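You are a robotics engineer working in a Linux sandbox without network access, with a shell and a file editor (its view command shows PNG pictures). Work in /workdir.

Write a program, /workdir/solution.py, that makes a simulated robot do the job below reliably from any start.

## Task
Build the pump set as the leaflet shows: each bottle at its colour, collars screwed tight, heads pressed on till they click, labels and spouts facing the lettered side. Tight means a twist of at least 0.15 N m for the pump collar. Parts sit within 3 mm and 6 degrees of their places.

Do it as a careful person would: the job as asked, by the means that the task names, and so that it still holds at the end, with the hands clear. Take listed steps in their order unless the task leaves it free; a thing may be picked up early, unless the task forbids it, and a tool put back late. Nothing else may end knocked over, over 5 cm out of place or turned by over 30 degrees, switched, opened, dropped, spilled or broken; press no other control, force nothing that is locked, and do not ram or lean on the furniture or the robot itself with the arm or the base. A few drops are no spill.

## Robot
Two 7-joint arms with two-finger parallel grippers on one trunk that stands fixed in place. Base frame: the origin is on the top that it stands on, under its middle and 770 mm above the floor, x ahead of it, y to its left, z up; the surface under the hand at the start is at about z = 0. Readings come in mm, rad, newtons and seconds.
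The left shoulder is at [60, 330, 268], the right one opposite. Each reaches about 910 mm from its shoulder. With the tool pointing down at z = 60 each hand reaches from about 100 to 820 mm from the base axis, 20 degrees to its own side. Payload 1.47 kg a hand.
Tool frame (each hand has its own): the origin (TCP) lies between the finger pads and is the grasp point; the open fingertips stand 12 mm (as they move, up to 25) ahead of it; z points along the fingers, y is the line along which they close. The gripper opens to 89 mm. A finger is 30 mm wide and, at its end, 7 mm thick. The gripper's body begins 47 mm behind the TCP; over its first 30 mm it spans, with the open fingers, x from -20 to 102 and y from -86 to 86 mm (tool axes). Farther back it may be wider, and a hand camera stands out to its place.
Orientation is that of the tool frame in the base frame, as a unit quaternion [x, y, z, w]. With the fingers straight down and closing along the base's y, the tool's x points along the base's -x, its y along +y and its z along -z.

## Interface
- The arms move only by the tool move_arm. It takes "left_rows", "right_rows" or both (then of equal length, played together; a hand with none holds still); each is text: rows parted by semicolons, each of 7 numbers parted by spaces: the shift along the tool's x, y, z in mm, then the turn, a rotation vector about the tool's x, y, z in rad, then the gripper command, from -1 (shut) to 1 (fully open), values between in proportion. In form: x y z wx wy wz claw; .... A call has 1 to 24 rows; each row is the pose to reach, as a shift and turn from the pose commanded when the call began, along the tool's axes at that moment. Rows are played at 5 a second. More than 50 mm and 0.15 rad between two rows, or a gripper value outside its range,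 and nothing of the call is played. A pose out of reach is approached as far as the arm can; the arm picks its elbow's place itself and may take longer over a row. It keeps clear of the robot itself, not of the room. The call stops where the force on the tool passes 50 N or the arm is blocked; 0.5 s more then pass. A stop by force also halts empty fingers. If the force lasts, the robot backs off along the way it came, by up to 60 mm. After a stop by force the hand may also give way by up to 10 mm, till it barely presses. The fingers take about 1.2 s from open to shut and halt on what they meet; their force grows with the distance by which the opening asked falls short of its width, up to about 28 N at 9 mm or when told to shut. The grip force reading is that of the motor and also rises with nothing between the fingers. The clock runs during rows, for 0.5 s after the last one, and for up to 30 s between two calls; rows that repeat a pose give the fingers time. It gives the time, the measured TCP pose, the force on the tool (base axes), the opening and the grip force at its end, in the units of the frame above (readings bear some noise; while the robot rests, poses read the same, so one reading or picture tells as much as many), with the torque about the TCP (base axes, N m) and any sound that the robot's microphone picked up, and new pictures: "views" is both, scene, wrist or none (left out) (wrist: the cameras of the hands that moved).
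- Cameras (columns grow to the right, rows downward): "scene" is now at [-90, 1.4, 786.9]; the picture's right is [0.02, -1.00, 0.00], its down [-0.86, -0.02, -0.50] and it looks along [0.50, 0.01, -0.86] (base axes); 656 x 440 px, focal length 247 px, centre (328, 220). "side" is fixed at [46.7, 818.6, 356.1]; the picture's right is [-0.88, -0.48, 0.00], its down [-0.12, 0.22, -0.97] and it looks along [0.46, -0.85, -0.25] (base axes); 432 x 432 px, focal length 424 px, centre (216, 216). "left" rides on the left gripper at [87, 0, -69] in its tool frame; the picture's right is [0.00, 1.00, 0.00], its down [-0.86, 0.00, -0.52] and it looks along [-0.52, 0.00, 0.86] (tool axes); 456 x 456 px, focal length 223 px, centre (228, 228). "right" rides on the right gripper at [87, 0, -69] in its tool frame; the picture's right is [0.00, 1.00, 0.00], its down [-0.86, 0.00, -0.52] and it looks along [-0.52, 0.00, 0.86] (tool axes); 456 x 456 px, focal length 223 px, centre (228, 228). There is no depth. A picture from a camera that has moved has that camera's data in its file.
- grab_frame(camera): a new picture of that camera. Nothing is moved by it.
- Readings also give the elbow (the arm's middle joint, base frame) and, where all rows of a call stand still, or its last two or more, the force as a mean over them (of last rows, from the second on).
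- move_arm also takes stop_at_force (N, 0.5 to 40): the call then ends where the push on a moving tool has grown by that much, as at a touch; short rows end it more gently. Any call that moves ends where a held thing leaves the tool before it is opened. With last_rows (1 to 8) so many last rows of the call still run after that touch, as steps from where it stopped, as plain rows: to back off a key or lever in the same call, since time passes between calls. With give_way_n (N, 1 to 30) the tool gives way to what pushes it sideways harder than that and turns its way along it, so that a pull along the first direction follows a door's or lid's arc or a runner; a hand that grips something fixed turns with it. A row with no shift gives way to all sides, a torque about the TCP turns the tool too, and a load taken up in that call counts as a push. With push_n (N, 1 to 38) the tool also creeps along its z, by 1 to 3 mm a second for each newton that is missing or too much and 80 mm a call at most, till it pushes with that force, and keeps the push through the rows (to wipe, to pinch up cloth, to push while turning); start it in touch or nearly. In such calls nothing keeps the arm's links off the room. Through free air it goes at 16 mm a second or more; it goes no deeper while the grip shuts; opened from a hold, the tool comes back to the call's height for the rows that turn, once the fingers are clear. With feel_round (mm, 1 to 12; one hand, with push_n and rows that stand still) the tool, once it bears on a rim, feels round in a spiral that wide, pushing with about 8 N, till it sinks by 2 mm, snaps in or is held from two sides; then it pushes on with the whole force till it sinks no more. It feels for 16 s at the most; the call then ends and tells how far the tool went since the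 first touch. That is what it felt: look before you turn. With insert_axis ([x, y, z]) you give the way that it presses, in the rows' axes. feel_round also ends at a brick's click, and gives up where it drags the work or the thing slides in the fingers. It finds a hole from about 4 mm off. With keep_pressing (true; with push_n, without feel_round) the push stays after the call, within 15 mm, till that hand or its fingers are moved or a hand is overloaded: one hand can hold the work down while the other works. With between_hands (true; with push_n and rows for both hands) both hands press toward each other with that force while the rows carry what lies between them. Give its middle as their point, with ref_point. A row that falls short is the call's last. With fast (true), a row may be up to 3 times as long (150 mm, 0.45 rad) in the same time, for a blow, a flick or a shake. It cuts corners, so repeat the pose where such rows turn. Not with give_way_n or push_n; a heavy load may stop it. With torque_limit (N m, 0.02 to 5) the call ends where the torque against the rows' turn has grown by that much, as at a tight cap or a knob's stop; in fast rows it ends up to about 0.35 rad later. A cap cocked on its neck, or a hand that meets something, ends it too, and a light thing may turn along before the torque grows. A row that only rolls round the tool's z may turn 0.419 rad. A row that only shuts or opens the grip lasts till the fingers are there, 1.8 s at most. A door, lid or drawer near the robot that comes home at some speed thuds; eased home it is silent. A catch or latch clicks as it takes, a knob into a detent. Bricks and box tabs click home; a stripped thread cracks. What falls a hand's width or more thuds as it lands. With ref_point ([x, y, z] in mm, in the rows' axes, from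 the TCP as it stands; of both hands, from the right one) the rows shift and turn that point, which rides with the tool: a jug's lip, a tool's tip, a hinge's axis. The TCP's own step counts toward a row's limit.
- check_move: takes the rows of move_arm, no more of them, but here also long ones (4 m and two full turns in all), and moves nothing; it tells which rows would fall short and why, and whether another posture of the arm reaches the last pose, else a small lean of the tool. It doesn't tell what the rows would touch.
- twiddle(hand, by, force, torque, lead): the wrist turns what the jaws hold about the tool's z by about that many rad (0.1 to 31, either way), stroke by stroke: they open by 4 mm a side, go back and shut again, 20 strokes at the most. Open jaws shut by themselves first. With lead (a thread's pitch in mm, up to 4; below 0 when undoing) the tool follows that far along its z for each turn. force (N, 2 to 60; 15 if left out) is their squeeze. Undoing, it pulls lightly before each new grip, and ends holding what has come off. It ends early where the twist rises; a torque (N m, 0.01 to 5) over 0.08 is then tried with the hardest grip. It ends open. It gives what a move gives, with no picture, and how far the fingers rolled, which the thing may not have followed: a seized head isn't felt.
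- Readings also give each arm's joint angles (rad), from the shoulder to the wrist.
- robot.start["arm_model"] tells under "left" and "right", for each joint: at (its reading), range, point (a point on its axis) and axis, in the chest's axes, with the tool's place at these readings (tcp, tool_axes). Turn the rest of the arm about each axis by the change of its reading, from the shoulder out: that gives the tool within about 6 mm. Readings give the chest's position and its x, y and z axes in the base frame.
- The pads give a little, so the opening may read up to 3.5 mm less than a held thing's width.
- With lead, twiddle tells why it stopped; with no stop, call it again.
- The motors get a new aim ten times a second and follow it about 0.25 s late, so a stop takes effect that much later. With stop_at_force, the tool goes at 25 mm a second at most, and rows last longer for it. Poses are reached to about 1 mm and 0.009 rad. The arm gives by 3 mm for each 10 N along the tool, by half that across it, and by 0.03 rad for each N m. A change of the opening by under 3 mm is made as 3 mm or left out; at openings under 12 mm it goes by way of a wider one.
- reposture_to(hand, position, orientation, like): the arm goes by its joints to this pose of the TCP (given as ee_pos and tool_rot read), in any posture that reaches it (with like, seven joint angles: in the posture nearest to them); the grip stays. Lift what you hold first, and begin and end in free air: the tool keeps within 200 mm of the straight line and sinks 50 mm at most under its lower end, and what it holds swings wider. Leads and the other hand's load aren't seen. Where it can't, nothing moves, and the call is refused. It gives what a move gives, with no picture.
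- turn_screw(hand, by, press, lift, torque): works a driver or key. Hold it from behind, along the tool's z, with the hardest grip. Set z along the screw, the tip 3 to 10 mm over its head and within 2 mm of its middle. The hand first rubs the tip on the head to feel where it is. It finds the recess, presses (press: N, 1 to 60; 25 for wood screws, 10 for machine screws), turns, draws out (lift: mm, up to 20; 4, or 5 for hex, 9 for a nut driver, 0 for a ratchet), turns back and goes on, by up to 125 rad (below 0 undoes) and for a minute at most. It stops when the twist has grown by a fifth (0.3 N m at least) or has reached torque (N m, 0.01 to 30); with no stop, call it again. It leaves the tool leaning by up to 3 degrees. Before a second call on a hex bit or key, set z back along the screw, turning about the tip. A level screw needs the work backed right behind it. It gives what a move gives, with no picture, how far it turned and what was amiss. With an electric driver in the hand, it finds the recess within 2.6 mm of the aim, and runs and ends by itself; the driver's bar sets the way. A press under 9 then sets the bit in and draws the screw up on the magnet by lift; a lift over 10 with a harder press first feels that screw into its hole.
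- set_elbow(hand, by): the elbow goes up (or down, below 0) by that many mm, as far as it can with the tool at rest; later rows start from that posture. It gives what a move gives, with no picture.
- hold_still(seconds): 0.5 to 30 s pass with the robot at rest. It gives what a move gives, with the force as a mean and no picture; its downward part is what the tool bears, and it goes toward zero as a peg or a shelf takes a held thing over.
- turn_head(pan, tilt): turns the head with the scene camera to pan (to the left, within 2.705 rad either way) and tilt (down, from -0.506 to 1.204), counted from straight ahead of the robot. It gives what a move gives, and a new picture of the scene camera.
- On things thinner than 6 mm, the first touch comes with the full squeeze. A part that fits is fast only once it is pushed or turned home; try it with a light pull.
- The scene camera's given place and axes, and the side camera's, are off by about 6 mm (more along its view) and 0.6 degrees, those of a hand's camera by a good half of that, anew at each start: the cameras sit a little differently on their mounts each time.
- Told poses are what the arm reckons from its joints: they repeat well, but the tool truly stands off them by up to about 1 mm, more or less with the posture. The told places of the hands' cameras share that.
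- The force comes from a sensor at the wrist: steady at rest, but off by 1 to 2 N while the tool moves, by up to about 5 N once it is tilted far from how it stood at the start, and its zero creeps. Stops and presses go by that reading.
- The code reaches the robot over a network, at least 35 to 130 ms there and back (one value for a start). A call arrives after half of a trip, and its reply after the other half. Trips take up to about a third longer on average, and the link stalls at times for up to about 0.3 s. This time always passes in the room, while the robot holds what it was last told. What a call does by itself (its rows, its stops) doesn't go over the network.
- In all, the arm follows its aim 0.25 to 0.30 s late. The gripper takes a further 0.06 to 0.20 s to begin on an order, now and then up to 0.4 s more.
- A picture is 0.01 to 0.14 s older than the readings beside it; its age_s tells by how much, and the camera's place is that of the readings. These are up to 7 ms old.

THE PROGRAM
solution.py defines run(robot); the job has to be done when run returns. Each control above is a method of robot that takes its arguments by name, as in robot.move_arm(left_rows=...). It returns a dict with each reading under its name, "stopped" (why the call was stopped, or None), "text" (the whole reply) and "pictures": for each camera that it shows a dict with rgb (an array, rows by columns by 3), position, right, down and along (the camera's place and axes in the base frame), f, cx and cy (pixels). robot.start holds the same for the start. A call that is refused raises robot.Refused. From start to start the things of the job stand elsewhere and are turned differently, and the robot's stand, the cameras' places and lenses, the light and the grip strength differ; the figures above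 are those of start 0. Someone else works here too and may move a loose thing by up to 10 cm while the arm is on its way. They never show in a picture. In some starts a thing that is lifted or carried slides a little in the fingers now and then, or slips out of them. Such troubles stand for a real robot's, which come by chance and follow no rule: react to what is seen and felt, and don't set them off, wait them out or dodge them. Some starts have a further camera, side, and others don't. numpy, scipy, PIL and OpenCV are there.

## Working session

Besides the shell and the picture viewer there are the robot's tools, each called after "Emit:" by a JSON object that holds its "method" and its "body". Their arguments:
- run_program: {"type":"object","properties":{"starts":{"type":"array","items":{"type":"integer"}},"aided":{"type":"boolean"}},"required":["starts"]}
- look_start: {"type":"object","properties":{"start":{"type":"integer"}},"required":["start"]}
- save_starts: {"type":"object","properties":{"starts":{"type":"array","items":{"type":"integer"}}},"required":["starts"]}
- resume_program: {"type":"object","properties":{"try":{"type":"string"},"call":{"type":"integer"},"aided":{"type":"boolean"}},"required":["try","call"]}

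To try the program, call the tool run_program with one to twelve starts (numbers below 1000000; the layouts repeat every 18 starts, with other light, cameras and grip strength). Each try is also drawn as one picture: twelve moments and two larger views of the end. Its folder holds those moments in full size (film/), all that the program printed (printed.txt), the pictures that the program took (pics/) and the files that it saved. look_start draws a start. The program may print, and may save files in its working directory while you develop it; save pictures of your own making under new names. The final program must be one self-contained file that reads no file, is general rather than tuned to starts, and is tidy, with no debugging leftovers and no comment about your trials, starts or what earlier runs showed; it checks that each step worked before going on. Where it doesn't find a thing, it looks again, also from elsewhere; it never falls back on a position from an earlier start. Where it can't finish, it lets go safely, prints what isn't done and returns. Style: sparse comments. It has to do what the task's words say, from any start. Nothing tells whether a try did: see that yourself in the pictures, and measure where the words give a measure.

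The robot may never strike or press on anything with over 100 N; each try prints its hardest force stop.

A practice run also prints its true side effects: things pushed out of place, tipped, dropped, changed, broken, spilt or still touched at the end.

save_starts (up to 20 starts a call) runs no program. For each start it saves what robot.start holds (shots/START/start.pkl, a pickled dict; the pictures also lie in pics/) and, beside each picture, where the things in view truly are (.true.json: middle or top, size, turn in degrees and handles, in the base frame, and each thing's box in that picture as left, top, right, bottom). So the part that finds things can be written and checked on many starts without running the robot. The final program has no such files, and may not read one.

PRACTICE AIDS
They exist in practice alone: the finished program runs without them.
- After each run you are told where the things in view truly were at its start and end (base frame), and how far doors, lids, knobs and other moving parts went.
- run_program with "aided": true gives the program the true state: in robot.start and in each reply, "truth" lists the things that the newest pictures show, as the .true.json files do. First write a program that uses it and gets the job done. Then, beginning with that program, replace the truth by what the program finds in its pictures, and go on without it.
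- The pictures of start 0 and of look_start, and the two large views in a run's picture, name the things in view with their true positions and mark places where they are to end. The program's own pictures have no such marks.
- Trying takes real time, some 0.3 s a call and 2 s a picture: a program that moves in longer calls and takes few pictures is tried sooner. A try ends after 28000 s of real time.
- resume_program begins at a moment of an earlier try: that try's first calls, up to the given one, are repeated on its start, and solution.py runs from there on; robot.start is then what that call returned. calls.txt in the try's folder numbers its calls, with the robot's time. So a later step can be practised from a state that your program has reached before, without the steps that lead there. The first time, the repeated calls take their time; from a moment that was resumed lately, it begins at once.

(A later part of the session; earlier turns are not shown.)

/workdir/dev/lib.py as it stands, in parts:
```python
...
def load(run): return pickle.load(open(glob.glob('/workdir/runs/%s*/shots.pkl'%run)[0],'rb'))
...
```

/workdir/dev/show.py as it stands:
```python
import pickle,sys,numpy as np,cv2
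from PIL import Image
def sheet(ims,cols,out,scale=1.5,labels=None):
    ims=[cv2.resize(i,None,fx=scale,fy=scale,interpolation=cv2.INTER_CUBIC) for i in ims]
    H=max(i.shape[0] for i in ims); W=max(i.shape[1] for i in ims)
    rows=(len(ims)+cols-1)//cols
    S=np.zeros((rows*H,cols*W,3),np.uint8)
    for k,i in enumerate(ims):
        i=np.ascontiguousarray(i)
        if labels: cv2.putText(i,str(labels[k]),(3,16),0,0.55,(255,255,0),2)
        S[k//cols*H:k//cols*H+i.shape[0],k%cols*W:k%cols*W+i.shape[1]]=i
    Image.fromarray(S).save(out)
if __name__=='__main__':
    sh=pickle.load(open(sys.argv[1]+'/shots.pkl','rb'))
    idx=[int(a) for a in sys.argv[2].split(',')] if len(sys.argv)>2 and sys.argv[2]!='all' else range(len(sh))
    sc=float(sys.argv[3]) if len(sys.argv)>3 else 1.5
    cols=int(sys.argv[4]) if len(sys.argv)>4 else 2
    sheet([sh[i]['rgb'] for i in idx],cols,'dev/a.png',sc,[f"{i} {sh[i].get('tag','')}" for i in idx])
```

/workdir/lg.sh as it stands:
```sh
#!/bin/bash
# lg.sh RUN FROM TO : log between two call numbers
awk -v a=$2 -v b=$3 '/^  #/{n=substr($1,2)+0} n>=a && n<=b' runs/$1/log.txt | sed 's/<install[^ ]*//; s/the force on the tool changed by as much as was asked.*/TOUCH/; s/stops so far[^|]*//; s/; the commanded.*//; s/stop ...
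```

```bash
cd /workdir; sed -i 's/| cut -c1-/| grep -v "(sup" | cut -c1-/' lg.sh; ./lg.sh 019_start17 36 47 170; grep REFUSED runs/019_start17/log.txt | head -3 | cut -c1-250;  ./lg.sh 019_start17 136 154 120 | grep -v repo; echo; ./lg.sh 019_start9 414 432 170
```

```text
  #36 [51.8] l mv travel<go<peek<calibrate<survey p[287.9, 140.5, 226.1] w88.8 F[0, 0, 0]  
  #37 [54.9] l repo swing<travel<go<peek<calibrate<sur p[288.0, 140.6, 226.2] w88.8 F[0, 0, 0]  
  #38 [55.9] l mv peek<calibrate<survey p[287.4, 140.4, 149.9] w88.8 F[0, 0, 0]  
  #39 shot 10 left peek<calibrate<survey
  #40 [57.2] l mv travel<park<go<peek<calibrate<surv p[287.0, 140.3, 226.5] w88.8 F[0, 0, 0]  
  #41 [60.1] l repo swing<travel<park<go<peek<calibrat p[189.6, 490.3, 364.6] w88.8 F[0, 0, 0]  
  #42 [61.2] r repo swing<swing<travel<go<peek<calibra p[207.3, -484.3, 364.0] w88.8 F[0, 0, -1]  | stopped (right hand): the force on the tool passed its limit at 53 N 
  #43 [62.3] r repo swing<swing<travel<go<peek<calibra p[190.2, -490.0, 365.3] w88.8 F[0, 1, 0]  
!! Setback ('the right arm met something on its way',) swing<swing<travel<go<peek<calibrate<survey
  #44 [63.4] r repo swing<swing<travel<go<peek<calibra p[199.6, -487.4, 365.7] w88.8 F[0, 0, 0]  | stopped (right hand): the force on the tool passed its limit at 50 N 
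  #45 [64.2] r repo swing<swing<travel<go<peek<calibra p[189.8, -490.3, 365.6] w88.8 F[0, 0, 0]  
!! Setback ('the right arm met something on its way',) swing<swing<travel<go<peek<calibrate<survey
  #46 [65.4] r repo swing<swing<travel<go<peek<calibra p[196.0, -489.3, 365.9] w88.8 F[0, 0, 0]  | stopped (right hand): the force on the tool passed its limit at 60 N 
  #47 [66.3] r repo swing<swing<travel<go<peek<calibra p[189.8, -490.8, 365.7] w88.8 F[0, 0, 0]  
!! Setback ('the right arm met something on its way',) swing<swing<travel<go<peek<calibrate<survey
!! Surprise ("the caddy isn't where it was seen",) calibrate<survey
  #136 [202.2] l mv peek<circle<examine<fetch p[176.5, 477.9, 150.6] w63.6 F[0, 0, 0]  
  #137 shot 34 left peek<circle<examine<fetch
  #138 [207.8] l mv travel<go<peek<examine<fetch<insta p[176.7, 478.0, 225.8] w63.6 F[0, 0, 0]  
  #140 [210.4] l mv peek<examine<fetch p[90.9, 505.8, 134.1] w63.6 F[0, 0, 0]  
  #141 shot 35 left peek<examine<fetch
  #142 [211.9] l mv travel<go<peek<examine<fetch<insta p[90.5, 505.7, 226.6] w63.6 F[0, 0, 0]  
  #144 [213.9] l mv peek<examine<fetch p[91.0, 505.3, 134.0] w63.6 F[0, 0, 0]  
  #145 shot 36 left peek<examine<fetch
  #146 [215.3] l mv travel<go<peek<examine<fetch<insta p[90.6, 505.4, 226.7] w63.6 F[0, 0, 0]  
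  #149 [221.2] l mv peek<examine<fetch p[251.2, 527.3, 133.8] w63.6 F[0, 0, 0]  
  #150 shot 37 left peek<examine<fetch
  #151 [222.7] l mv travel<go<peek<examine<fetch<insta p[251.1, 527.6, 226.2] w63.6 F[0, 0, 0]  
  #153 [224.7] l mv peek<examine<fetch p[252.1, 527.0, 134.3] w63.6 F[0, 0, 0]  
  #154 shot 38 left peek<examine<fetch
!! Surprise ("the orange bottle's label isn't to be seen",) examine<fetch

  #414 [680.4] r repo swing<swing<swing<swing<travel<go< p[523.5, -137.3, 402.4] w17.7 F[0, 0, 1]  
  #415 [681.5] r repo swing<swing<swing<swing<travel<go< p[572.7, -184.6, 441.1] w17.7 F[0, 1, 1]  
  #416 [683.7] r repo swing<swing<travel<go<hand_over<in p[523.7, -276.4, 399.8] w17.7 F[-1, 0, 0]  
  #417 [685.5] r repo swing<swing<travel<go<hand_over<in p[354.2, -134.3, 241.0] w17.7 F[-1, 0, 0]  
  #418 [687.4] r repo swing<swing<travel<go<hand_over<in p[334.5, -18.6, 318.1] w17.7 F[0, 1, 0]  
  #419 shot 94 right hand_over
 load head slid [-0.2  0.1  0.1] [-0.  -0.2 -0.1] [330.2  -2.4 346.4] err [2.2 0.6 0.4] yaw 0.0/-3.0 tilt 48.1/47.0
  #420 [688.3] l mv grip<hand_over p[190.0, 489.5, 365.0] w36.9 F[0, 0, 0]  
  #421 [690.9] l repo swing<travel<hand_over p[330.3, 76.0, 398.4] w36.9 F[0, 0, 1]  
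  #422 [691.7] l mv hand_over p[330.3, 76.4, 398.5] w36.9 F[0, 0, 1]  
  #423 shot 95 right hand_over
 load head slid [ 1.2 -1.2  7.9] [-3.8 -5.4 -0.7] [330.3   3.8 352.5] err [2.3 5.8 6.5] yaw 3.5/-3.0 tilt 52.1/47.0
  #424 [693.8] l mv hand_over p[326.1, 52.5, 373.8] w36.9 F[-1, 0, 1]  
  #425 [695.6] l mv hand_over p[328.4, 30.9, 356.5] w36.9 F[0, 0, 1] {'stop': 5} 
  #426 [697.0] l mv grip<hand_over p[327.9, 30.6, 356.1] w24.3 F[-3, 0, 1]  
  #427 [698.2] r mv grip<let_go<hand_over p[334.1, -18.5, 318.1] w27.6 F[0, 1, 1]  
  #428 [699.9] r mv let_go<hand_over p[356.2, -56.4, 308.9] w27.6 F[-1, 1, 1]  
  #429 [700.7] r mv hand_over p[370.5, -81.6, 302.9] w27.6 F[0, 1, 0]  
  #430 [701.5] r mv travel<park<go<insert p[370.9, -80.9, 318.0] w27.6 F[-1, 1, 0]  
  #431 [703.9] r repo swing<travel<park<go<insert<instal p[189.8, -489.7, 364.6] w27.6 F[0, 0, 0]  
  #432 [706.4] l repo swing<travel<go<insert p[272.3, -70.4, 235.3] w24.3 F[0, 0, 0]  
```

```bash
cd /workdir/dev; python3 - <<'EOF'
from lib import *
ims=[]
for r,idx in (('0',(43,44)),('13',(50,)),('9',(94,95,97))):
    sh=pickle.load(open('/workdir/runs/019_start%s/shots.pkl'%r,'rb'))
    for i in idx: ims.append(sh[i]['rgb'][170:410,108:348])
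sheet(ims,3,'a.png',1.8)
EOF
```

```text
(no output)
```

View /workdir/dev/a.png

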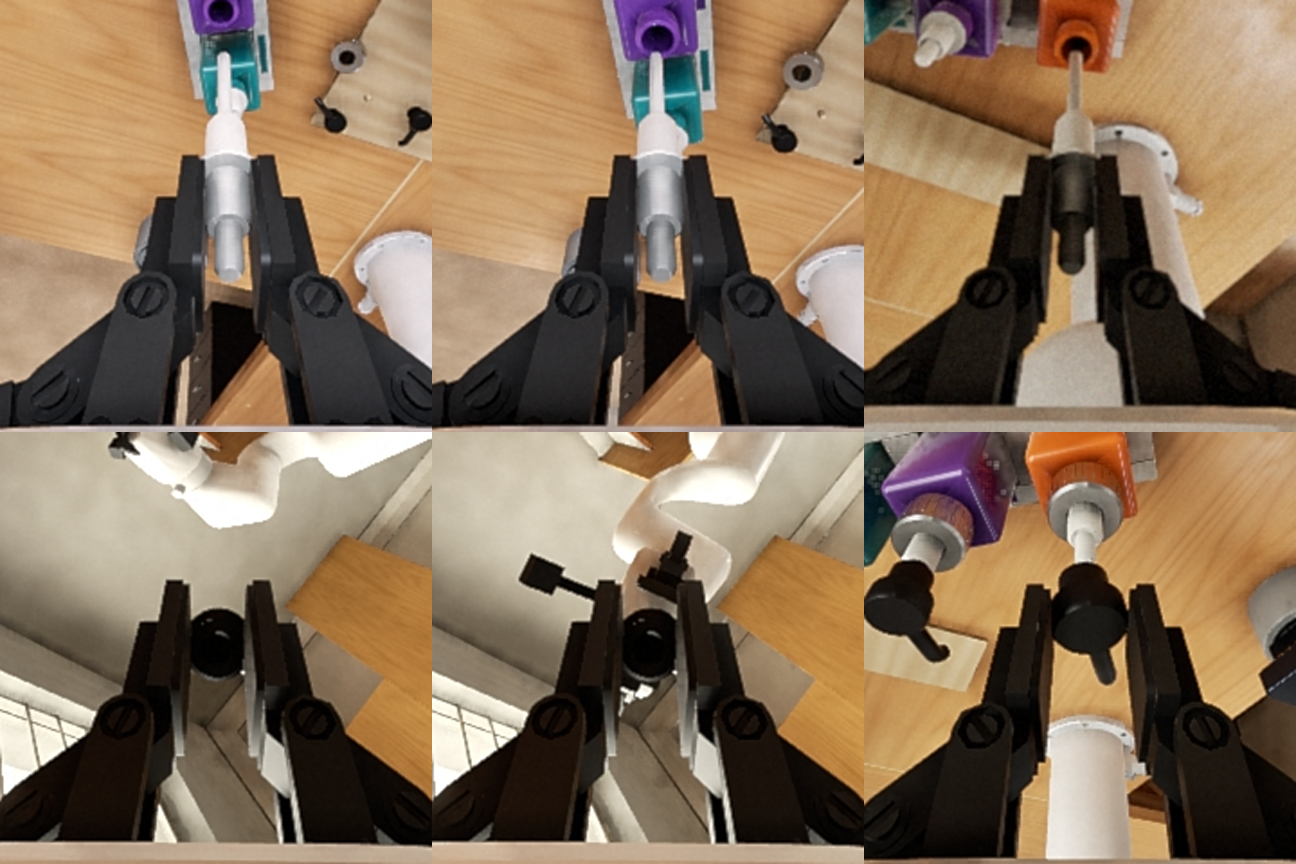

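```bash
cd /workdir; ls; wc -l src/*.py; cat mk.sh lg.sh; cat src/10_geom.py src/20_shapes.py
```

```text
dev
lg.sh
mk.sh
pics
runs
shots
solution.py
src
start0
  148 src/10_geom.py
   85 src/20_shapes.py
  215 src/30_fit.py
  190 src/40_find.py
   97 src/45_kinds.py
  333 src/50_arm.py
  127 src/60_world.py
  520 src/70_job.py
 1715 total
#!/bin/sh
cd /workdir
if [ "$1" = dev ]; then cat src/*.py dev/wrap.py > solution.py; else cat src/*.py > solution.py; fi
python3 -c "import ast;ast.parse(open('solution.py').read())" && wc -l solution.py
#!/bin/bash
# lg.sh RUN FROM TO : log between two call numbers
awk -v a=$2 -v b=$3 '/^  #/{n=substr($1,2)+0} n>=a && n<=b' runs/$1/log.txt | sed 's/<install[^ ]*//; s/the force on the tool changed by as much as was asked.*/TOUCH/; s/stops so far[^|]*//; s/; the commanded.*//; s/stop_at_force/stop/; s/ move / mv /; s/(the readings.*//' | grep -v "(sup" | cut -c1-${4:-190}
"""Builds the pump set: bottles into the caddy, then pumps, collars and heads.

Lengths are in mm and angles in rad; a pose is a 4x4 matrix in the base frame.
"""
import collections
import contextlib
import functools
import itertools

import cv2
import numpy as np
from scipy.spatial import ConvexHull
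from scipy.spatial.transform import Rotation

EX, EY, EZ = np.eye(3)


# ---------------------------------------------------------------- geometry

def norm(v):
    return float(np.linalg.norm(v))


def unit(v):
    v = np.asarray(v, float)
    return v / np.maximum(np.linalg.norm(v, axis=-1, keepdims=True), 1e-12)


def pose(at=(0, 0, 0), turn=(0, 0, 0)):
    T = np.eye(4)
    T[:3, :3] = Rotation.from_rotvec(np.array(turn, float)).as_matrix()
    T[:3, 3] = at
    return T


def shift(x=0.0, y=0.0, z=0.0):
    return pose((x, y, z))


def spin(angle, axis=EZ):
    return pose(turn=angle * axis)


def frame(at, z, x):
    z = unit(z)
    x = unit(np.asarray(x, float) - z * np.dot(x, z))
    T = np.eye(4)
    T[:3] = np.column_stack([x, np.cross(z, x), z, at])
    return T


def inv(T):
    I = np.eye(4)
    I[:3, :3] = T[:3, :3].T
    I[:3, 3] = -T[:3, :3].T @ T[:3, 3]
    return I


def apply(T, X):
    return np.asarray(X, float) @ T[:3, :3].T + T[:3, 3]


def rotvec(T):
    return Rotation.from_matrix(T[..., :3, :3]).as_rotvec()


def between(a, b):
    return float(np.arccos(np.clip(np.dot(unit(a), unit(b)), -1, 1)))


def tilt(T):
    return between(T[:3, 2], EZ)


def heading(T):
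    return float(np.arctan2(T[1, 0], T[0, 0]))


def wrap(angle, period=2 * np.pi):
    return (angle + period / 2) % period - period / 2


def gap(A, B):
    return norm(A[:3, 3] - B[:3, 3])


def blend(A, B, part):
    T = A @ pose(turn=part * rotvec(inv(A) @ B))
    T[:3, 3] = A[:3, 3] + part * (B[:3, 3] - A[:3, 3])
    return T


def angles(n):
    return np.arange(n) * 2 * np.pi / n


def box(xs, ys, zs):
    return np.array(list(itertools.product(xs, ys, zs)), float)


def ring(r, z, n=32):
    a = angles(n)
    return np.column_stack([r * np.cos(a), r * np.sin(a), np.full(n, float(z))])


def lathe(*profile, n=32):
    return np.vstack([ring(r, z, n) for r, z in profile])


def pad(xs, ys, z):
    return box(xs, ys, [z])


class Piece:
    """A convex solid or, with a facing, a flat mark. tone tells how it stands out in a picture."""

    def __init__(self, points, tone=None, facing=None):
        self.points, self.tone, self.facing = np.asarray(points, float), tone, facing
        self.middle = (self.points.max(0) + self.points.min(0)) / 2
        self.radius = np.linalg.norm(self.points - self.middle, axis=1).max()
        if facing is None:
            self.planes = np.unique(ConvexHull(self.points).equations.round(4), axis=0)

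    def distance(self, X):
        return (X @ self.planes[:, :3].T + self.planes[:, 3]).max(-1)

    def entry(self, eye, rays, grow=0.0):
        """Where each ray enters the solid, in units of its length; inf if it misses."""
        slope = rays @ self.planes[:, :3].T
        slope[np.abs(slope) < 1e-9] = 1e-9
        t = (grow - self.planes[:, :3] @ eye - self.planes[:, 3]) / slope
        first = np.where(slope < 0, t, -np.inf).max(1)
        last = np.where(slope > 0, t, np.inf).min(1)
        return np.where((first < last) & (last > 0), first, np.inf)


def skin(pieces, spacing):
    """Points on the surfaces of the pieces, about so far apart."""
    found = []
    for piece in pieces:
        if piece.facing is None:
            X = piece.points
            for a, b, c in X[ConvexHull(X).simplices]:
                n = int(max(norm(a - b), norm(b - c), norm(a - c)) / spacing) + 1
                i, j = np.triu_indices(n + 1)
                found.append(a + np.outer(n - j, b - a) / n + np.outer(i, c - a) / n)
    found = np.vstack(found)
    return found[np.unique(np.round(found / spacing), axis=0, return_index=True)[1]]


# ---------------------------------------------------------------- shapes

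# Weights on the outward slope of red, green, blue and warmth at an outline.
DARK, PALE = np.array([1, 1, 1, 0]) / 3, np.array([0, 0, -0.4, 0.8])
CAMERA = frame((87, 0, -69.3), (-0.5168, 0, 0.8561), EY)
OPEN = 88.8


def reach(width):
    """How far the fingertips stand ahead of the TCP."""
    return float(np.interp(width, (0, 10, 20, 34, 48, 70, 89), (24.3, 25.1, 25.3, 24.8, 23.2, 18.8, 12.1)))


def rounded(half_x, zs, ys, r):
    a = np.linspace(0, np.pi / 2, 5)
    return np.array([(sx * (half_x - r + r * np.cos(t)), y, z + sz * r * (np.sin(t) - 1))
                     for sx in (-1, 1) for z, sz in zip(zs, (-1, 1)) for t in a for y in ys])


def finger_pads(width):
    tip, y = reach(width), width / 2
    return [Piece(points * (1, side, 1), DARK) for side in (-1, 1) for points in (
        rounded(15, (tip - 37, tip - 0.4), (y, y + 1.8), 3), rounded(16, (tip - 39, tip), (y + 1.8, y + 6.5), 3))]


def finger_backs(width):
    tip, y = reach(width), width / 2
    knee = (np.interp(width, (0, 25, 89), (54, 63, 86)), np.interp(width, (0, 25, 89), (-38, -42, -65)))
    parts = [box((-12, 12), (y + 6, y + 13), (tip - 45, tip - 9)),
             np.vstack([box((-16, 16), (y, y + 15), (tip - 38, tip - 52)), box((-16, 16), (8, 34), (-50,))]),
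             np.vstack([box((-8, 8), (y + 6, y + 18), (tip - 39,)), box((-8, 8), (knee[0],), (knee[1] - 8, knee[1] + 6)),
                        box((-8, 8), (30, 52), (-75,))])]
    return [Piece(points * (1, side, 1)) for side in (-1, 1) for points in parts]


PALM = [Piece(np.vstack([box((-28, 28), (-48, 48), (-44,)), box((-38, 38), (-52, 52), (-120, -155))]))]
LENS = [Piece(np.vstack([box((72, 106), (-16, 16), (-64, -100)), box((30,), (-8, 8), (-130,))])),
        Piece(box((-61, -30), (-20, 20), (-78, -120)))]

PITCH, POCKET, CADDY_TOP = 74.0, 25.0, 40.0
CADDY = [Piece(box((-115, 115), (-40, 40), (0, CADDY_TOP)), PALE)]
for _x in (-PITCH, 0, PITCH):
    CADDY += [Piece(pad((_x - POCKET, _x + POCKET), (-POCKET, POCKET), CADDY_TOP), DARK, EZ),
              Piece(pad((_x - 20, _x + 20), (-36, -29), CADDY_TOP), DARK, EZ)]

COLOURS = ("teal", "purple", "orange")
THREAD = 6.0

# Each part has its z along its axis and its label or spout toward -y.
BOTTLE = [Piece(np.vstack([rounded(h, (-h, h), (z,), 2.6)[:, (0, 2, 1)]
                           for h, z in ((20.4, 0), (23, 2.6), (23, 91.6), (21.7, 93))])),
          Piece(lathe((12, 93), (12, 112.2))), Piece(ring(9.2, 112.2), DARK, EZ)]

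PUMP = [Piece(lathe((2.6, -97), (3.1, -96), (3.1, -38.5), n=16), PALE),
        Piece(lathe((3.6, -38.5), (7.6, -28.5), (7.6, 0), n=24), PALE), Piece(lathe((11.9, 0), (11.9, 2.5)), PALE),
        Piece(lathe((7.2, 2.5), (7.2, 19.5), n=24), PALE), Piece(lathe((4, 19.5), (4, 34.7), (3.2, 35.7), n=24), PALE)]

COLLAR = [Piece(lathe((16.9, 0), (16.9, 15.5), (15.6, 20))), Piece(ring(8.2, 20), DARK, EZ), Piece(ring(15.5, 20), None, EZ),
          Piece(ring(13.3, 0), DARK, -EZ), Piece(ring(16.8, 0), None, -EZ)]


def tube(*spine):
    return np.vstack([apply(frame(at, way, EX), ring(3.5, 0, 12)) for at, way in spine])


HEAD = [Piece(lathe((8.6, 0), (8.6, 11.3), n=24), DARK),
        Piece(lathe((9, 11.3), (12.2, 13), (12.2, 21.8), (11.2, 22.8)), DARK),
        Piece(tube(((0, -10, 18.9), -EY), ((0, -32.5, 17.1), (0, -1, -0.3))), DARK),
        Piece(tube(((0, -32.5, 17.1), (0, -1, -0.3)), ((0, -37.4, 12), (0, -1, -1))), DARK)]

SHELF_TOP, SHELF_Y, PUMP_PITCH, BOARD_TOP = 112.0, 90.0, 62.0, 8.0
RACK = [Piece(box((-105, 105), (-125, 125), (0, BOARD_TOP))), Piece(box((-100, 100), (65, 115), (BOARD_TOP, SHELF_TOP)))]
RACK += [Piece(lathe((3, BOARD_TOP), (3, 19), n=8) + (x, -68, 0)) for x in (-PUMP_PITCH, 0, PUMP_PITCH)]
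RACK_FACES = [RACK[0], Piece(pad((-100, 100), (65, 115), SHELF_TOP), None, EZ)]
TABLE = [Piece(box((-200, 1000), (-1000, 1000), (-30, 0)))]
LEAFLET = [Piece(np.vstack([pad((-210, 210), (-97, 97), 0), pad((-210, 210), (25, 50), 267)]))]
MAST = [Piece(box((-80, 85), (-45, 45), (0, 70))), Piece(box((-130, 25), (-45, 45), (0, 900)))]
# The arms stay within these bounds: walls ahead and to the sides, and a wall shelf on brackets to the right.
BOUNDS = [Piece(box((820, 1200), (-1200, 1200), (0, 1200))), Piece(box((-600, 900), (850, 1200), (0, 1200))),
          Piece(box((-600, 480), (-1200, -360), (715, 1200))),
          Piece(np.vstack([pad((-600, 900), (-1200, -560), 720), pad((-600, 900), (-1200, -720), 480),
                           pad((-600, 900), (-1200, -720), 0)]))]
FEET = [Piece(lathe((66, 0), (66, 10), (50, 40), (50, 130), (62, 260), n=12) + (60, y, 0)) for y in (-330, 330)]
```

```bash
cd /workdir; cat src/30_fit.py src/40_find.py
```

```text
# ---------------------------------------------------------------- fitting shapes to pictures

class Mount:
    """Where a camera sits on what carries it, and the gains that undo its colour cast."""

    def __init__(self, told):
        self.told, self.T = told, told.copy()
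        self.gains = np.ones(3, np.float32)


class View:
    def __init__(self, picture, mount, carrier, width=None):
        self.rgb = picture["rgb"].astype(np.float32)
        red, _, blue = cv2.split(self.rgb)
        self.layers = np.dstack([self.rgb, 255 * (red - blue) / (red + blue + 30)])
        self.f, self.centre = picture["f"], np.array([picture["cx"], picture["cy"]]) - 0.5
        self.size = np.array(self.rgb.shape[1::-1])
        self.mount, self.carrier, self.width = mount, carrier, width
        self.hidden = np.zeros(self.rgb.shape[:2], np.uint8)
        if width is not None:
            self.cover(finger_pads(width) + finger_backs(width) + PALM, carrier, 3)

    @property
    def T(self):
        return self.carrier @ self.mount.T

    @property
    def eye(self):
        return self.T[:3, 3]

    def pixels(self, X):
        c = apply(inv(self.T), X)
        return self.centre + self.f * c[..., :2] / np.maximum(c[..., 2:], 1.0)

    def rays(self, uv):
        n = (np.asarray(uv, float) - self.centre) / self.f
        return np.concatenate([n, np.ones_like(n[..., :1])], -1) @ self.T[:3, :3].T

    def on_level(self, uv, z):
        rays = self.rays(uv)
        return self.eye + rays * (z - self.eye[2]) / np.minimum(rays[..., 2:], -0.05)

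    def scale(self, X):
        """Pixels to the mm at X."""
        return self.f / max(apply(inv(self.T), X)[2], 1.0)

    def inside(self, uv, edge=2):
        return ((uv >= edge) & (uv <= self.size - 1 - edge)).all(-1)

    def sample(self, image, uv, smooth=cv2.INTER_LINEAR):
        grid = np.asarray(uv, np.float32).reshape(-1, 1, 2)
        parts = [cv2.remap(image, grid[i:i + 30000], None, smooth, borderMode=cv2.BORDER_REPLICATE)
                 for i in range(0, len(grid), 30000)]
        return np.concatenate(parts).reshape(uv.shape[:-1] + image.shape[2:])

    def clear(self, uv):
        return self.inside(uv) & (self.sample(self.hidden, uv, cv2.INTER_NEAREST) == 0)

    def silhouette(self, pieces, T, grow=0):
        mask = np.zeros_like(self.hidden)
        for piece in pieces:
            X = apply(T, piece.points)
            if apply(inv(self.T), X)[:, 2].max() > 5:
                hull = cv2.convexHull(np.clip(self.pixels(X), -2e4, 2e4).astype(np.float32))
                cv2.fillConvexPoly(mask, np.round(hull * 16).astype(np.int32), 1, shift=4)
        return cv2.dilate(mask, disc(grow)) if grow else mask

    def cover(self, pieces, T, grow):
        self.hidden |= self.silhouette(pieces, T, grow)


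def disc(r):
    return cv2.getStructuringElement(cv2.MORPH_ELLIPSE, (2 * r + 1, 2 * r + 1))


class Body:
    """A shape at a pose, which a fit may change by about slack (shift and turn, base axes)."""

    def __init__(self, pieces, T, slack=(20, 20, 20, 0.5, 0.5, 0.5), pivot=(0, 0, 0), held=False, screens=()):
        self.pieces, self.T, self.guess = pieces, T.copy(), T.copy()
        self.slack, self.pivot = np.maximum(np.array(slack, float), 1e-5), np.array(pivot, float)
        self.held, self.screens = held, screens
        self.support, self.count = 0.0, 0

    def seen_from(self, view):
        return view.carrier @ self.T if self.held else self.T


def in_sight(screens, eye, X):
    """Which points are not hidden from the eye."""
    seen = np.ones(len(X), bool)
    centre = X.mean(0)
    spread = np.linalg.norm(X - centre, axis=1).max()
    for pieces, T in screens:
        back = inv(T)
        start, ray = apply(back, eye), back[:3, :3] @ (centre - eye)
        for piece in pieces:
            along = np.clip(np.dot(piece.middle - start, ray) / np.dot(ray, ray), 0, 1)
            if piece.facing is None and norm(start + along * ray - piece.middle) < piece.radius + spread + 1:
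                seen &= piece.entry(start, (X - eye) @ T[:3, :3], 1.0) > 0.985
    return seen


def outline(body, view, spacing=2.5):
    """The visible edge points of a body, with their outward normals in the picture and their tones."""
    T = body.seen_from(view)
    eye = apply(inv(T), view.eye)
    solids = [p for p in body.pieces if p.facing is None]
    found = [(np.zeros((0, 3)), np.zeros((0, 2)), np.zeros((0, 4)))]
    for piece in body.pieces:
        if piece.facing is not None and np.dot(unit(eye - piece.middle), piece.facing) < 0.2:
            continue
        X = apply(T, piece.points)
        if apply(inv(view.T), X)[:, 2].min() < 15:
            continue
        uv = view.pixels(X)
        order = cv2.convexHull(uv.astype(np.float32), returnPoints=False)[:, 0]
        step = uv[np.roll(order, -1)] - uv[order]
        length = np.linalg.norm(step, axis=1)
        ends = np.cumsum(length)
        along = np.arange(spacing / 2, ends[-1], spacing)
        if len(along) < 3:
            continue
        i = np.searchsorted(ends, along)
        part = (1 - (ends[i] - along) / length[i])[:, None]
        P = piece.points[order[i]] * (1 - part) + piece.points[np.roll(order, -1)[i]] * part
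        normal = unit(step[i])[:, ::-1] * (1, -1)
        at = view.pixels(apply(T, P))
        keep = view.inside(at) if body.held else view.clear(at)
        if not keep.any():
            continue
        P, normal, at = P[keep], normal[keep], at[keep]
        keep = np.ones(len(P), bool)
        beside = view.rays(at + 1.5 * normal) @ T[:3, :3]
        for other in solids:
            if other is piece:
                continue
            if piece.facing is None:
                keep &= np.isinf(other.entry(eye, beside))
            else:
                keep &= other.entry(eye, P - eye) > 1 - 1.5 / norm(eye)
        tone = np.zeros(4) if piece.tone is None else piece.tone
        found.append((P[keep], normal[keep], np.tile(tone, (keep.sum(), 1))))
    P, normal, tone = (np.concatenate(column) for column in zip(*found))
    keep = in_sight(body.screens, apply(body.T, eye), apply(body.T, P)) if len(P) else slice(0)
    return P[keep], normal[keep], tone[keep]


def find_edges(view, at, normal, tone, span):
    """For each outline point: how far along its normal the picture's edge lies, and how strong that is."""
    wide = max(3, int(1.2 * span))
    s = np.arange(-2 * span - wide - 1, 2 * span + wide + 1.1) / 2
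    line = at[:, None] + s[None, :, None] * normal[:, None]
    side = normal[:, None, ::-1] * (1, -1)
    profile = sum(view.sample(view.layers, line + k * side, cv2.INTER_CUBIC) for k in (-1, 0, 1)) / 3
    n = len(s) - 2 * wide
    slope = sum(profile[:, wide + k:][:, :n] - profile[:, wide - k:][:, :n] for k in range(1, wide + 1)) / wide
    s = s[wide:-wide]
    strength = np.where(tone.any(1)[:, None], (slope * tone[:, None]).sum(2), np.linalg.norm(slope, axis=2) / 1.5)
    peak = (strength[:, 1:-1] >= strength[:, :-2]) & (strength[:, 1:-1] > strength[:, 2:])
    merit = np.where(peak, np.minimum(strength[:, 1:-1], 40 * span) * np.exp(-0.5 * (s[1:-1] / span) ** 2), 0)
    k, row = merit.argmax(1) + 1, np.arange(len(at))
    a, b, c = strength[row, k - 1], strength[row, k], strength[row, k + 1]
    offset = s[k] + 0.25 * np.clip((c - a) / np.maximum(2 * b - a - c, 1e-6), -1, 1)
    return offset, np.where(merit.max(1) > 0, b, 0)


def refine(bodies, views, spans=(3, 2, 1, 0), mount=None):
    """Moves the bodies, and the camera's mount if given, till the outlines lie on the pictures' edges.

    spans tells, round by round, within how many mm the edges are sought.
    """
    n = 6 * len(bodies)
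    for within in spans:
        pairs = []
        for (b, body), view in itertools.product(enumerate(bodies), views):
            P, normal, tone = outline(body, view)
            if len(P):
                X = apply(body.seen_from(view), P)
                at, span = view.pixels(X), np.clip(round(2 * within * view.scale(X.mean(0))) / 2, 1.5, 14)
                offset, strength = find_edges(view, at, normal, tone, span)
                pairs.append((b, view, P, normal, at + normal * offset[:, None], np.clip((strength - 6) / 20, 0, 1), span))
        for _ in range(4):
            H, g = np.zeros((n + 6, n + 6)), np.zeros(n + 6)
            hits = np.zeros((len(bodies), 2))
            for b, view, P, normal, edge, weight, span in pairs:
                body = bodies[b]
                T = body.seen_from(view)
                X = apply(T, P)
                c = apply(inv(view.T), X)
                miss = ((view.pixels(X) - edge) * normal).sum(1)
                pull = view.f / c[:, 2:] * np.column_stack([normal, -(normal * c[:, :2]).sum(1) / c[:, 2]])
                own = pull @ (body.T @ inv(T) @ view.T)[:3, :3].T
                J = np.zeros((len(P), n + 6))
                J[:, 6 * b:6 * b + 6] = np.hstack([own, np.cross((P - body.pivot) @ body.T[:3, :3].T, own)])
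                J[:, n:] = -np.hstack([pull, np.cross(c, pull)])
                w = weight / (1 + (miss / (0.5 * span - 0.3)) ** 2) ** 2
                H += J.T @ (J * w[:, None])
                g += J.T @ (w * miss)
                hits[b] += ((weight > 0.2) & (np.abs(miss) < 0.9)).sum(), len(P)
            slack = np.concatenate([body.slack for body in bodies] + [(2, 2, 3, 0.006, 0.006, 0.006) if mount else [1e-7] * 6])
            drift = [np.append(apply(body.T, body.pivot) - apply(body.guess, body.pivot), rotvec(body.T @ inv(body.guess)))
                     for body in bodies]
            moved = inv(mount.told) @ mount.T if mount else np.eye(4)
            drift = np.concatenate(drift + [moved[:3, 3], rotvec(moved)])
            step = -np.linalg.solve(H + np.diag(slack ** -2), g + drift / slack ** 2)
            for b, body in enumerate(bodies):
                centre = apply(body.T, body.pivot)
                body.T = pose(centre + step[6 * b:6 * b + 3], step[6 * b + 3:6 * b + 6]) @ pose(-centre) @ body.T
                body.support, body.count = hits[b, 0] / max(hits[b, 1], 1), int(hits[b, 1])
            if mount:
                mount.T = mount.T @ pose(step[n:n + 3], step[n + 3:])
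    return bodies[0]


# ---------------------------------------------------------------- finding things

def ramp(x, zero, one):
    return np.clip((x - zero) / (one - zero), 0, 1)


def balance(views):
    """Sets a camera's gains so that the table has the colour of wood."""
    spots = np.array([(x, y, 0) for x in range(120, 520, 10) for y in range(-480, 500, 10)], float)
    seen = []
    for view in views:
        uv = view.pixels(spots)
        seen.append(view.sample(view.rgb, uv)[view.clear(uv) & (np.linalg.norm(spots - view.eye, axis=1) < 520)])
    seen = np.vstack(seen) + 8
    views[0].mount.gains = np.float32((1.27, 1, 0.68) / np.median(seen / seen[:, 1:2], axis=0))


@functools.lru_cache(24)
def tints(view):
    """Layers from 0 to 1 that tell how much each pixel looks like each material."""
    rgb = cv2.GaussianBlur(view.rgb * view.mount.gains, (0, 0), 0.7)
    rgb *= 150 / np.median(rgb.mean(2)[view.hidden == 0])
    r, g, b = cv2.split(np.log(rgb + 12))
    light = (r + g + b) / 3 - np.log(162)
    layers = {"teal": ramp(g - r, 0.08, 0.25), "purple": ramp(b - g, 0.1, 0.3) * ramp(r - g, 0, 0.1),
              "orange": ramp(r - g, 0.4, 0.55) * ramp(b - g, 0.1, -0.1), "dark": ramp(light, -0.1, -1.1),
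              "hole": ramp(rgb.max(2), 70, 30), "board": ramp(r - g, 0.34, 0.08) * ramp(g - b, 0.02, 0.12)}
    plain = (1 - layers["teal"]) * (1 - layers["purple"])
    grey = plain * ramp(r - b, 0.5, 0.1)
    black = plain * ramp(rgb[..., 0] - 0.6 * rgb[..., 2], 80, 35)
    return dict(layers, grey=grey, white=grey * ramp(light, -0.3, 0.2), black=black)


@functools.lru_cache(24)
def steepness(view):
    """A weight for each pixel: high where it looks straight down."""
    uv = np.dstack(np.meshgrid(*map(np.arange, view.size)))
    return (ramp(-unit(view.rays(uv))[..., 2], 0.35, 1) ** 1.5 * (view.hidden == 0)).astype(np.float32)


def sweep(views, probes, turns, low, high, cell, screens=()):
    """Scores the shape, turned each way, at each place of a level grid. Returns the scores and the places.

    A probe is a material, a weight and the shape's points that should (or, below 0, should not) show it.
    """
    size = np.round((np.array(high) - low) / cell).astype(int) + 1
    edge = int(max(np.linalg.norm(points, axis=1).max() for _, _, points in probes) / cell + 60 / cell) + 1
    whole = tuple(int(n) for n in size[::-1] + 2 * edge)
    corners = np.float32([(0, 0), (0, 1), (1, 0), (1, 1)]) * 50

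    def warp(image, H):
        return cv2.warpPerspective(image, H, whole, flags=cv2.INTER_LINEAR | cv2.WARP_INVERSE_MAP)

    @functools.lru_cache(None)
    def sights(z):
        found = []
        for view in views:
            X = np.column_stack([low + (corners[:, ::-1] - edge) * cell, np.full(4, z)])
            c = apply(inv(view.T), X)
            c = np.column_stack([view.f * c[:, :2] + c[:, 2:] * view.centre, c[:, 2]])
            H = np.column_stack([(c[2] - c[0]) / 50, (c[1] - c[0]) / 50, c[0]])
            weight = steepness(view) * np.float32((400 / max(view.eye[2] - z, 100)) ** 1.5)
            tall = [(Piece(np.maximum(apply(T, piece.points), (-1e4, -1e4, z)), facing=EZ)) for pieces, T in screens
                    for piece in pieces if apply(T, piece.points)[:, 2].max() > z + 10]
            weight = weight * (1 - view.silhouette(tall, np.eye(4)))
            found.append((H, warp(weight, H)))
        return found

    @functools.lru_cache(None)
    def level(tint, z, unseen):
        total = sum(weight * warp(tints(view)[tint], H) for view, (H, weight) in zip(views, sights(z)))
        return (total + 0.1 * unseen) / (sum(weight for _, weight in sights(z)) + 0.1)

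    scores = np.zeros((len(turns), *size), np.float32)
    for score, T in zip(scores, turns):
        for tint, weight, points in probes:
            cells = np.round(apply(T, points) / (cell, cell, 4)).astype(int) + (edge, edge, 0)
            score += weight / len(points) * sum(
                level(tint, 4 * max(k, 0), 0.6 * (weight < 0))[i:i + size[0], j:j + size[1]] for i, j, k in cells)
    return scores, low + cell * np.dstack(np.meshgrid(*map(np.arange, size), indexing="ij"))


def peaks(scores, places, turns, count, apart):
    """The best poses, each some way from the others."""
    best, found = scores.max(0), []
    for _ in range(count):
        i, j = np.unravel_index(best.argmax(), best.shape)
        found.append((float(best[i, j]), shift(*places[i, j]) @ turns[scores[:, i, j].argmax()]))
        best = np.where(np.linalg.norm(places - places[i, j], axis=2) < apart, -9, best)
    return found


def border(x, y, z, step):
    xs, ys = (np.linspace(*span, int(abs(span[1] - span[0]) / step) + 2) for span in (x, y))
    return np.vstack([pad(xs, y, z), pad(x, ys[1:-1], z)])


FLOOR = np.array([20, -620]), np.array([760, 640])
CADDY_PROBES = [("white", 1, np.vstack([pad(np.linspace(-108, 108, 11), [33], 40), pad((-107, -37, 37, 107), (-32, -10, 10), 40)])),
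                ("white", -0.7, border((-128, 128), (-53, 53), 40, 30))]
CADDY_PROBES += [(colour, 0.4, pad(PITCH * (k - 1) + np.array([-12, 0, 12]), (-35, -31), 40)) for k, colour in enumerate(COLOURS)]
RACK_PROBES = [("board", 1, border((-96, 96), (-116, 30), 8, 25)),
               ("board", -1, np.vstack([pad((-116, 116), np.linspace(-136, 30, 8), 4), pad(np.linspace(-93, 93, 9), [-136], 4)])),
               ("board", 0.5, pad((-90, -31, 31, 90), (72, 90, 108), SHELF_TOP)),
               ("white", 0.5, pad((-PUMP_PITCH, 0, PUMP_PITCH), [SHELF_Y], 120))]
LEAFLET_PROBES = [("grey", 1, np.vstack([pad(np.linspace(-195, 195, 12), [-97 + 0.46 * z], z) for z in (16, 48, 100)])),
                  ("grey", -1, np.vstack([pad(np.linspace(-195, 195, 12), [-115], 0), pad((-235, 235), (-95, -70, -45), 0)]))]


def spot(views, probes, yaws, cell):
    """The best score and pose of a large thing that stands on the table."""
    turns = [spin(yaw) for yaw in yaws]
    return peaks(*sweep(views, probes, turns, *FLOOR, cell), turns, 1, 0)[0]


def calibrate(near, far, caddy):
    """Finds how a hand's camera sits on it, from the caddy seen from several sides."""
    body = Body(CADDY, caddy, (20, 20, 0.7, 0.001, 0.001, 0.1))
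    refine([body], near, (10, 8, 6, 4, 2), near[0].mount)
    return refine([body], near + far, (3, 2, 0, 0), near[0].mount)


def best_views(views, centre, size, count=5):
    """The nearest views that show all of a thing from above."""
    corners = centre + box(*[(-size, size)] * 3)
    fit = [view for view in views if view.clear(view.pixels(centre)) and view.inside(view.pixels(corners)).all()
           and unit(view.eye - centre)[2] > 0.5]
    return sorted(fit, key=lambda view: norm(view.eye - centre))[:count]


def overlap(kind, T, views):
    """How well the shape covers the pixels of its material, and no others near it."""
    shares = []
    for view in views:
        seen, tint = view.hidden == 0, tints(view)[kind.tint]
        inner = view.silhouette(kind.pieces, T) * seen
        outer = cv2.dilate(inner, np.ones((1 + 2 * int(0.2 * kind.length * view.scale(T[:3, 3])),) * 2, np.uint8)) * seen
        shares.append((tint * inner).sum() / (inner.sum() + (tint * (outer - inner)).sum() + 1))
    return float(np.mean(shares))


def identify(kind, views, near, screens):
    """Fits the part near a place in each way that it may lie there. Returns the fits, the best first."""
    def ranked(poses, spans):
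        fits = [refine([Body(kind.pieces, T, (6, 6, 4, 0.25, 0.25, 0.3), kind.middle, screens=screens)], views, spans)
                for T in poses]
        for fit in fits:
            fit.merit = fit.support + overlap(kind, fit.T, views)
        return sorted(fits, key=lambda fit: -fit.merit)

    def reversed_poses(poses):
        return [T @ shift(z=2 * kind.waist) @ spin(np.pi, EY) for T in poses if abs(T[2, 2]) < 0.6]

    poses, within = [], 24 if kind.length > 100 else 14
    for rest in kind.rests:
        turns = kind.turns(36, (0, BOARD_TOP), [rest])
        scores, places = sweep(views, kind.probes, turns, near[:2] - within, near[:2] + within, 2, screens)
        scores, places = scores.reshape(len(turns), -1), places.reshape(-1, 2)
        guesses = [(scores[k].max(), shift(*places[scores[k].argmax()]) @ turns[k]) for k in np.argsort(-scores.max(1))[:48]]
        guesses = [T for _, T in sorted(guesses, key=lambda guess: -guess[0] - overlap(kind, guess[1], views))]
        poses += guesses[:2] + [T for T in guesses[2:] if kind.apart(T, guesses[0]) > 2][:1]
    poses = [fit.T for fit in ranked(poses, (6, 4, 4, 3, 0))[:4]]
    fits, random = ranked(poses + reversed_poses(poses[:2]), (5, 3, 2, 2, 1, 0)), np.random.default_rng(0)
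    for _ in range(3):
        if 0.25 < fits[0].support < 0.65:
            T = fits[0].T
            centre = apply(T, kind.middle)
            moves = kind.length * (random.normal(0, 0.04, (5, 3)) + np.outer((-0.28, -0.14, 0, 0.14, 0.28), T[:3, 2]))
            poses = [pose(centre + move * (1, 1, 0), random.normal(0, 0.15) * EZ) @ pose(-centre) @ T for move in moves]
            poses += reversed_poses([T])
            fits = sorted(fits + ranked(poses, (8, 6, 4, 3, 2, 1, 0)), key=lambda fit: -fit.merit)
    return fits


def face_label(colour, T, views, screens):
    """Turns a bottle's pose till its -y is the labelled face. Also tells how clear the case is."""
    spots = box(np.linspace(-15, 15, 7), [-23], np.linspace(47, 83, 9))
    sides, shares = [T @ spin(a) for a in angles(4)], []
    for side in sides:
        total, weights = 0.05, 0.1
        for view in views:
            X = apply(side, spots)
            seen = view.clear(view.pixels(X)) & in_sight(screens, view.eye, X)
            weight = seen * ramp(np.dot(unit(X.mean(0) - view.eye), side[:3, 1]), 0.25, 0.55)
            total += (weight * (1 - view.sample(tints(view)[colour], view.pixels(X)))).mean()
            weights += weight.mean()
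        shares.append(total / weights)
    return sides[np.argmax(shares)], float(np.diff(sorted(shares))[-1])
```

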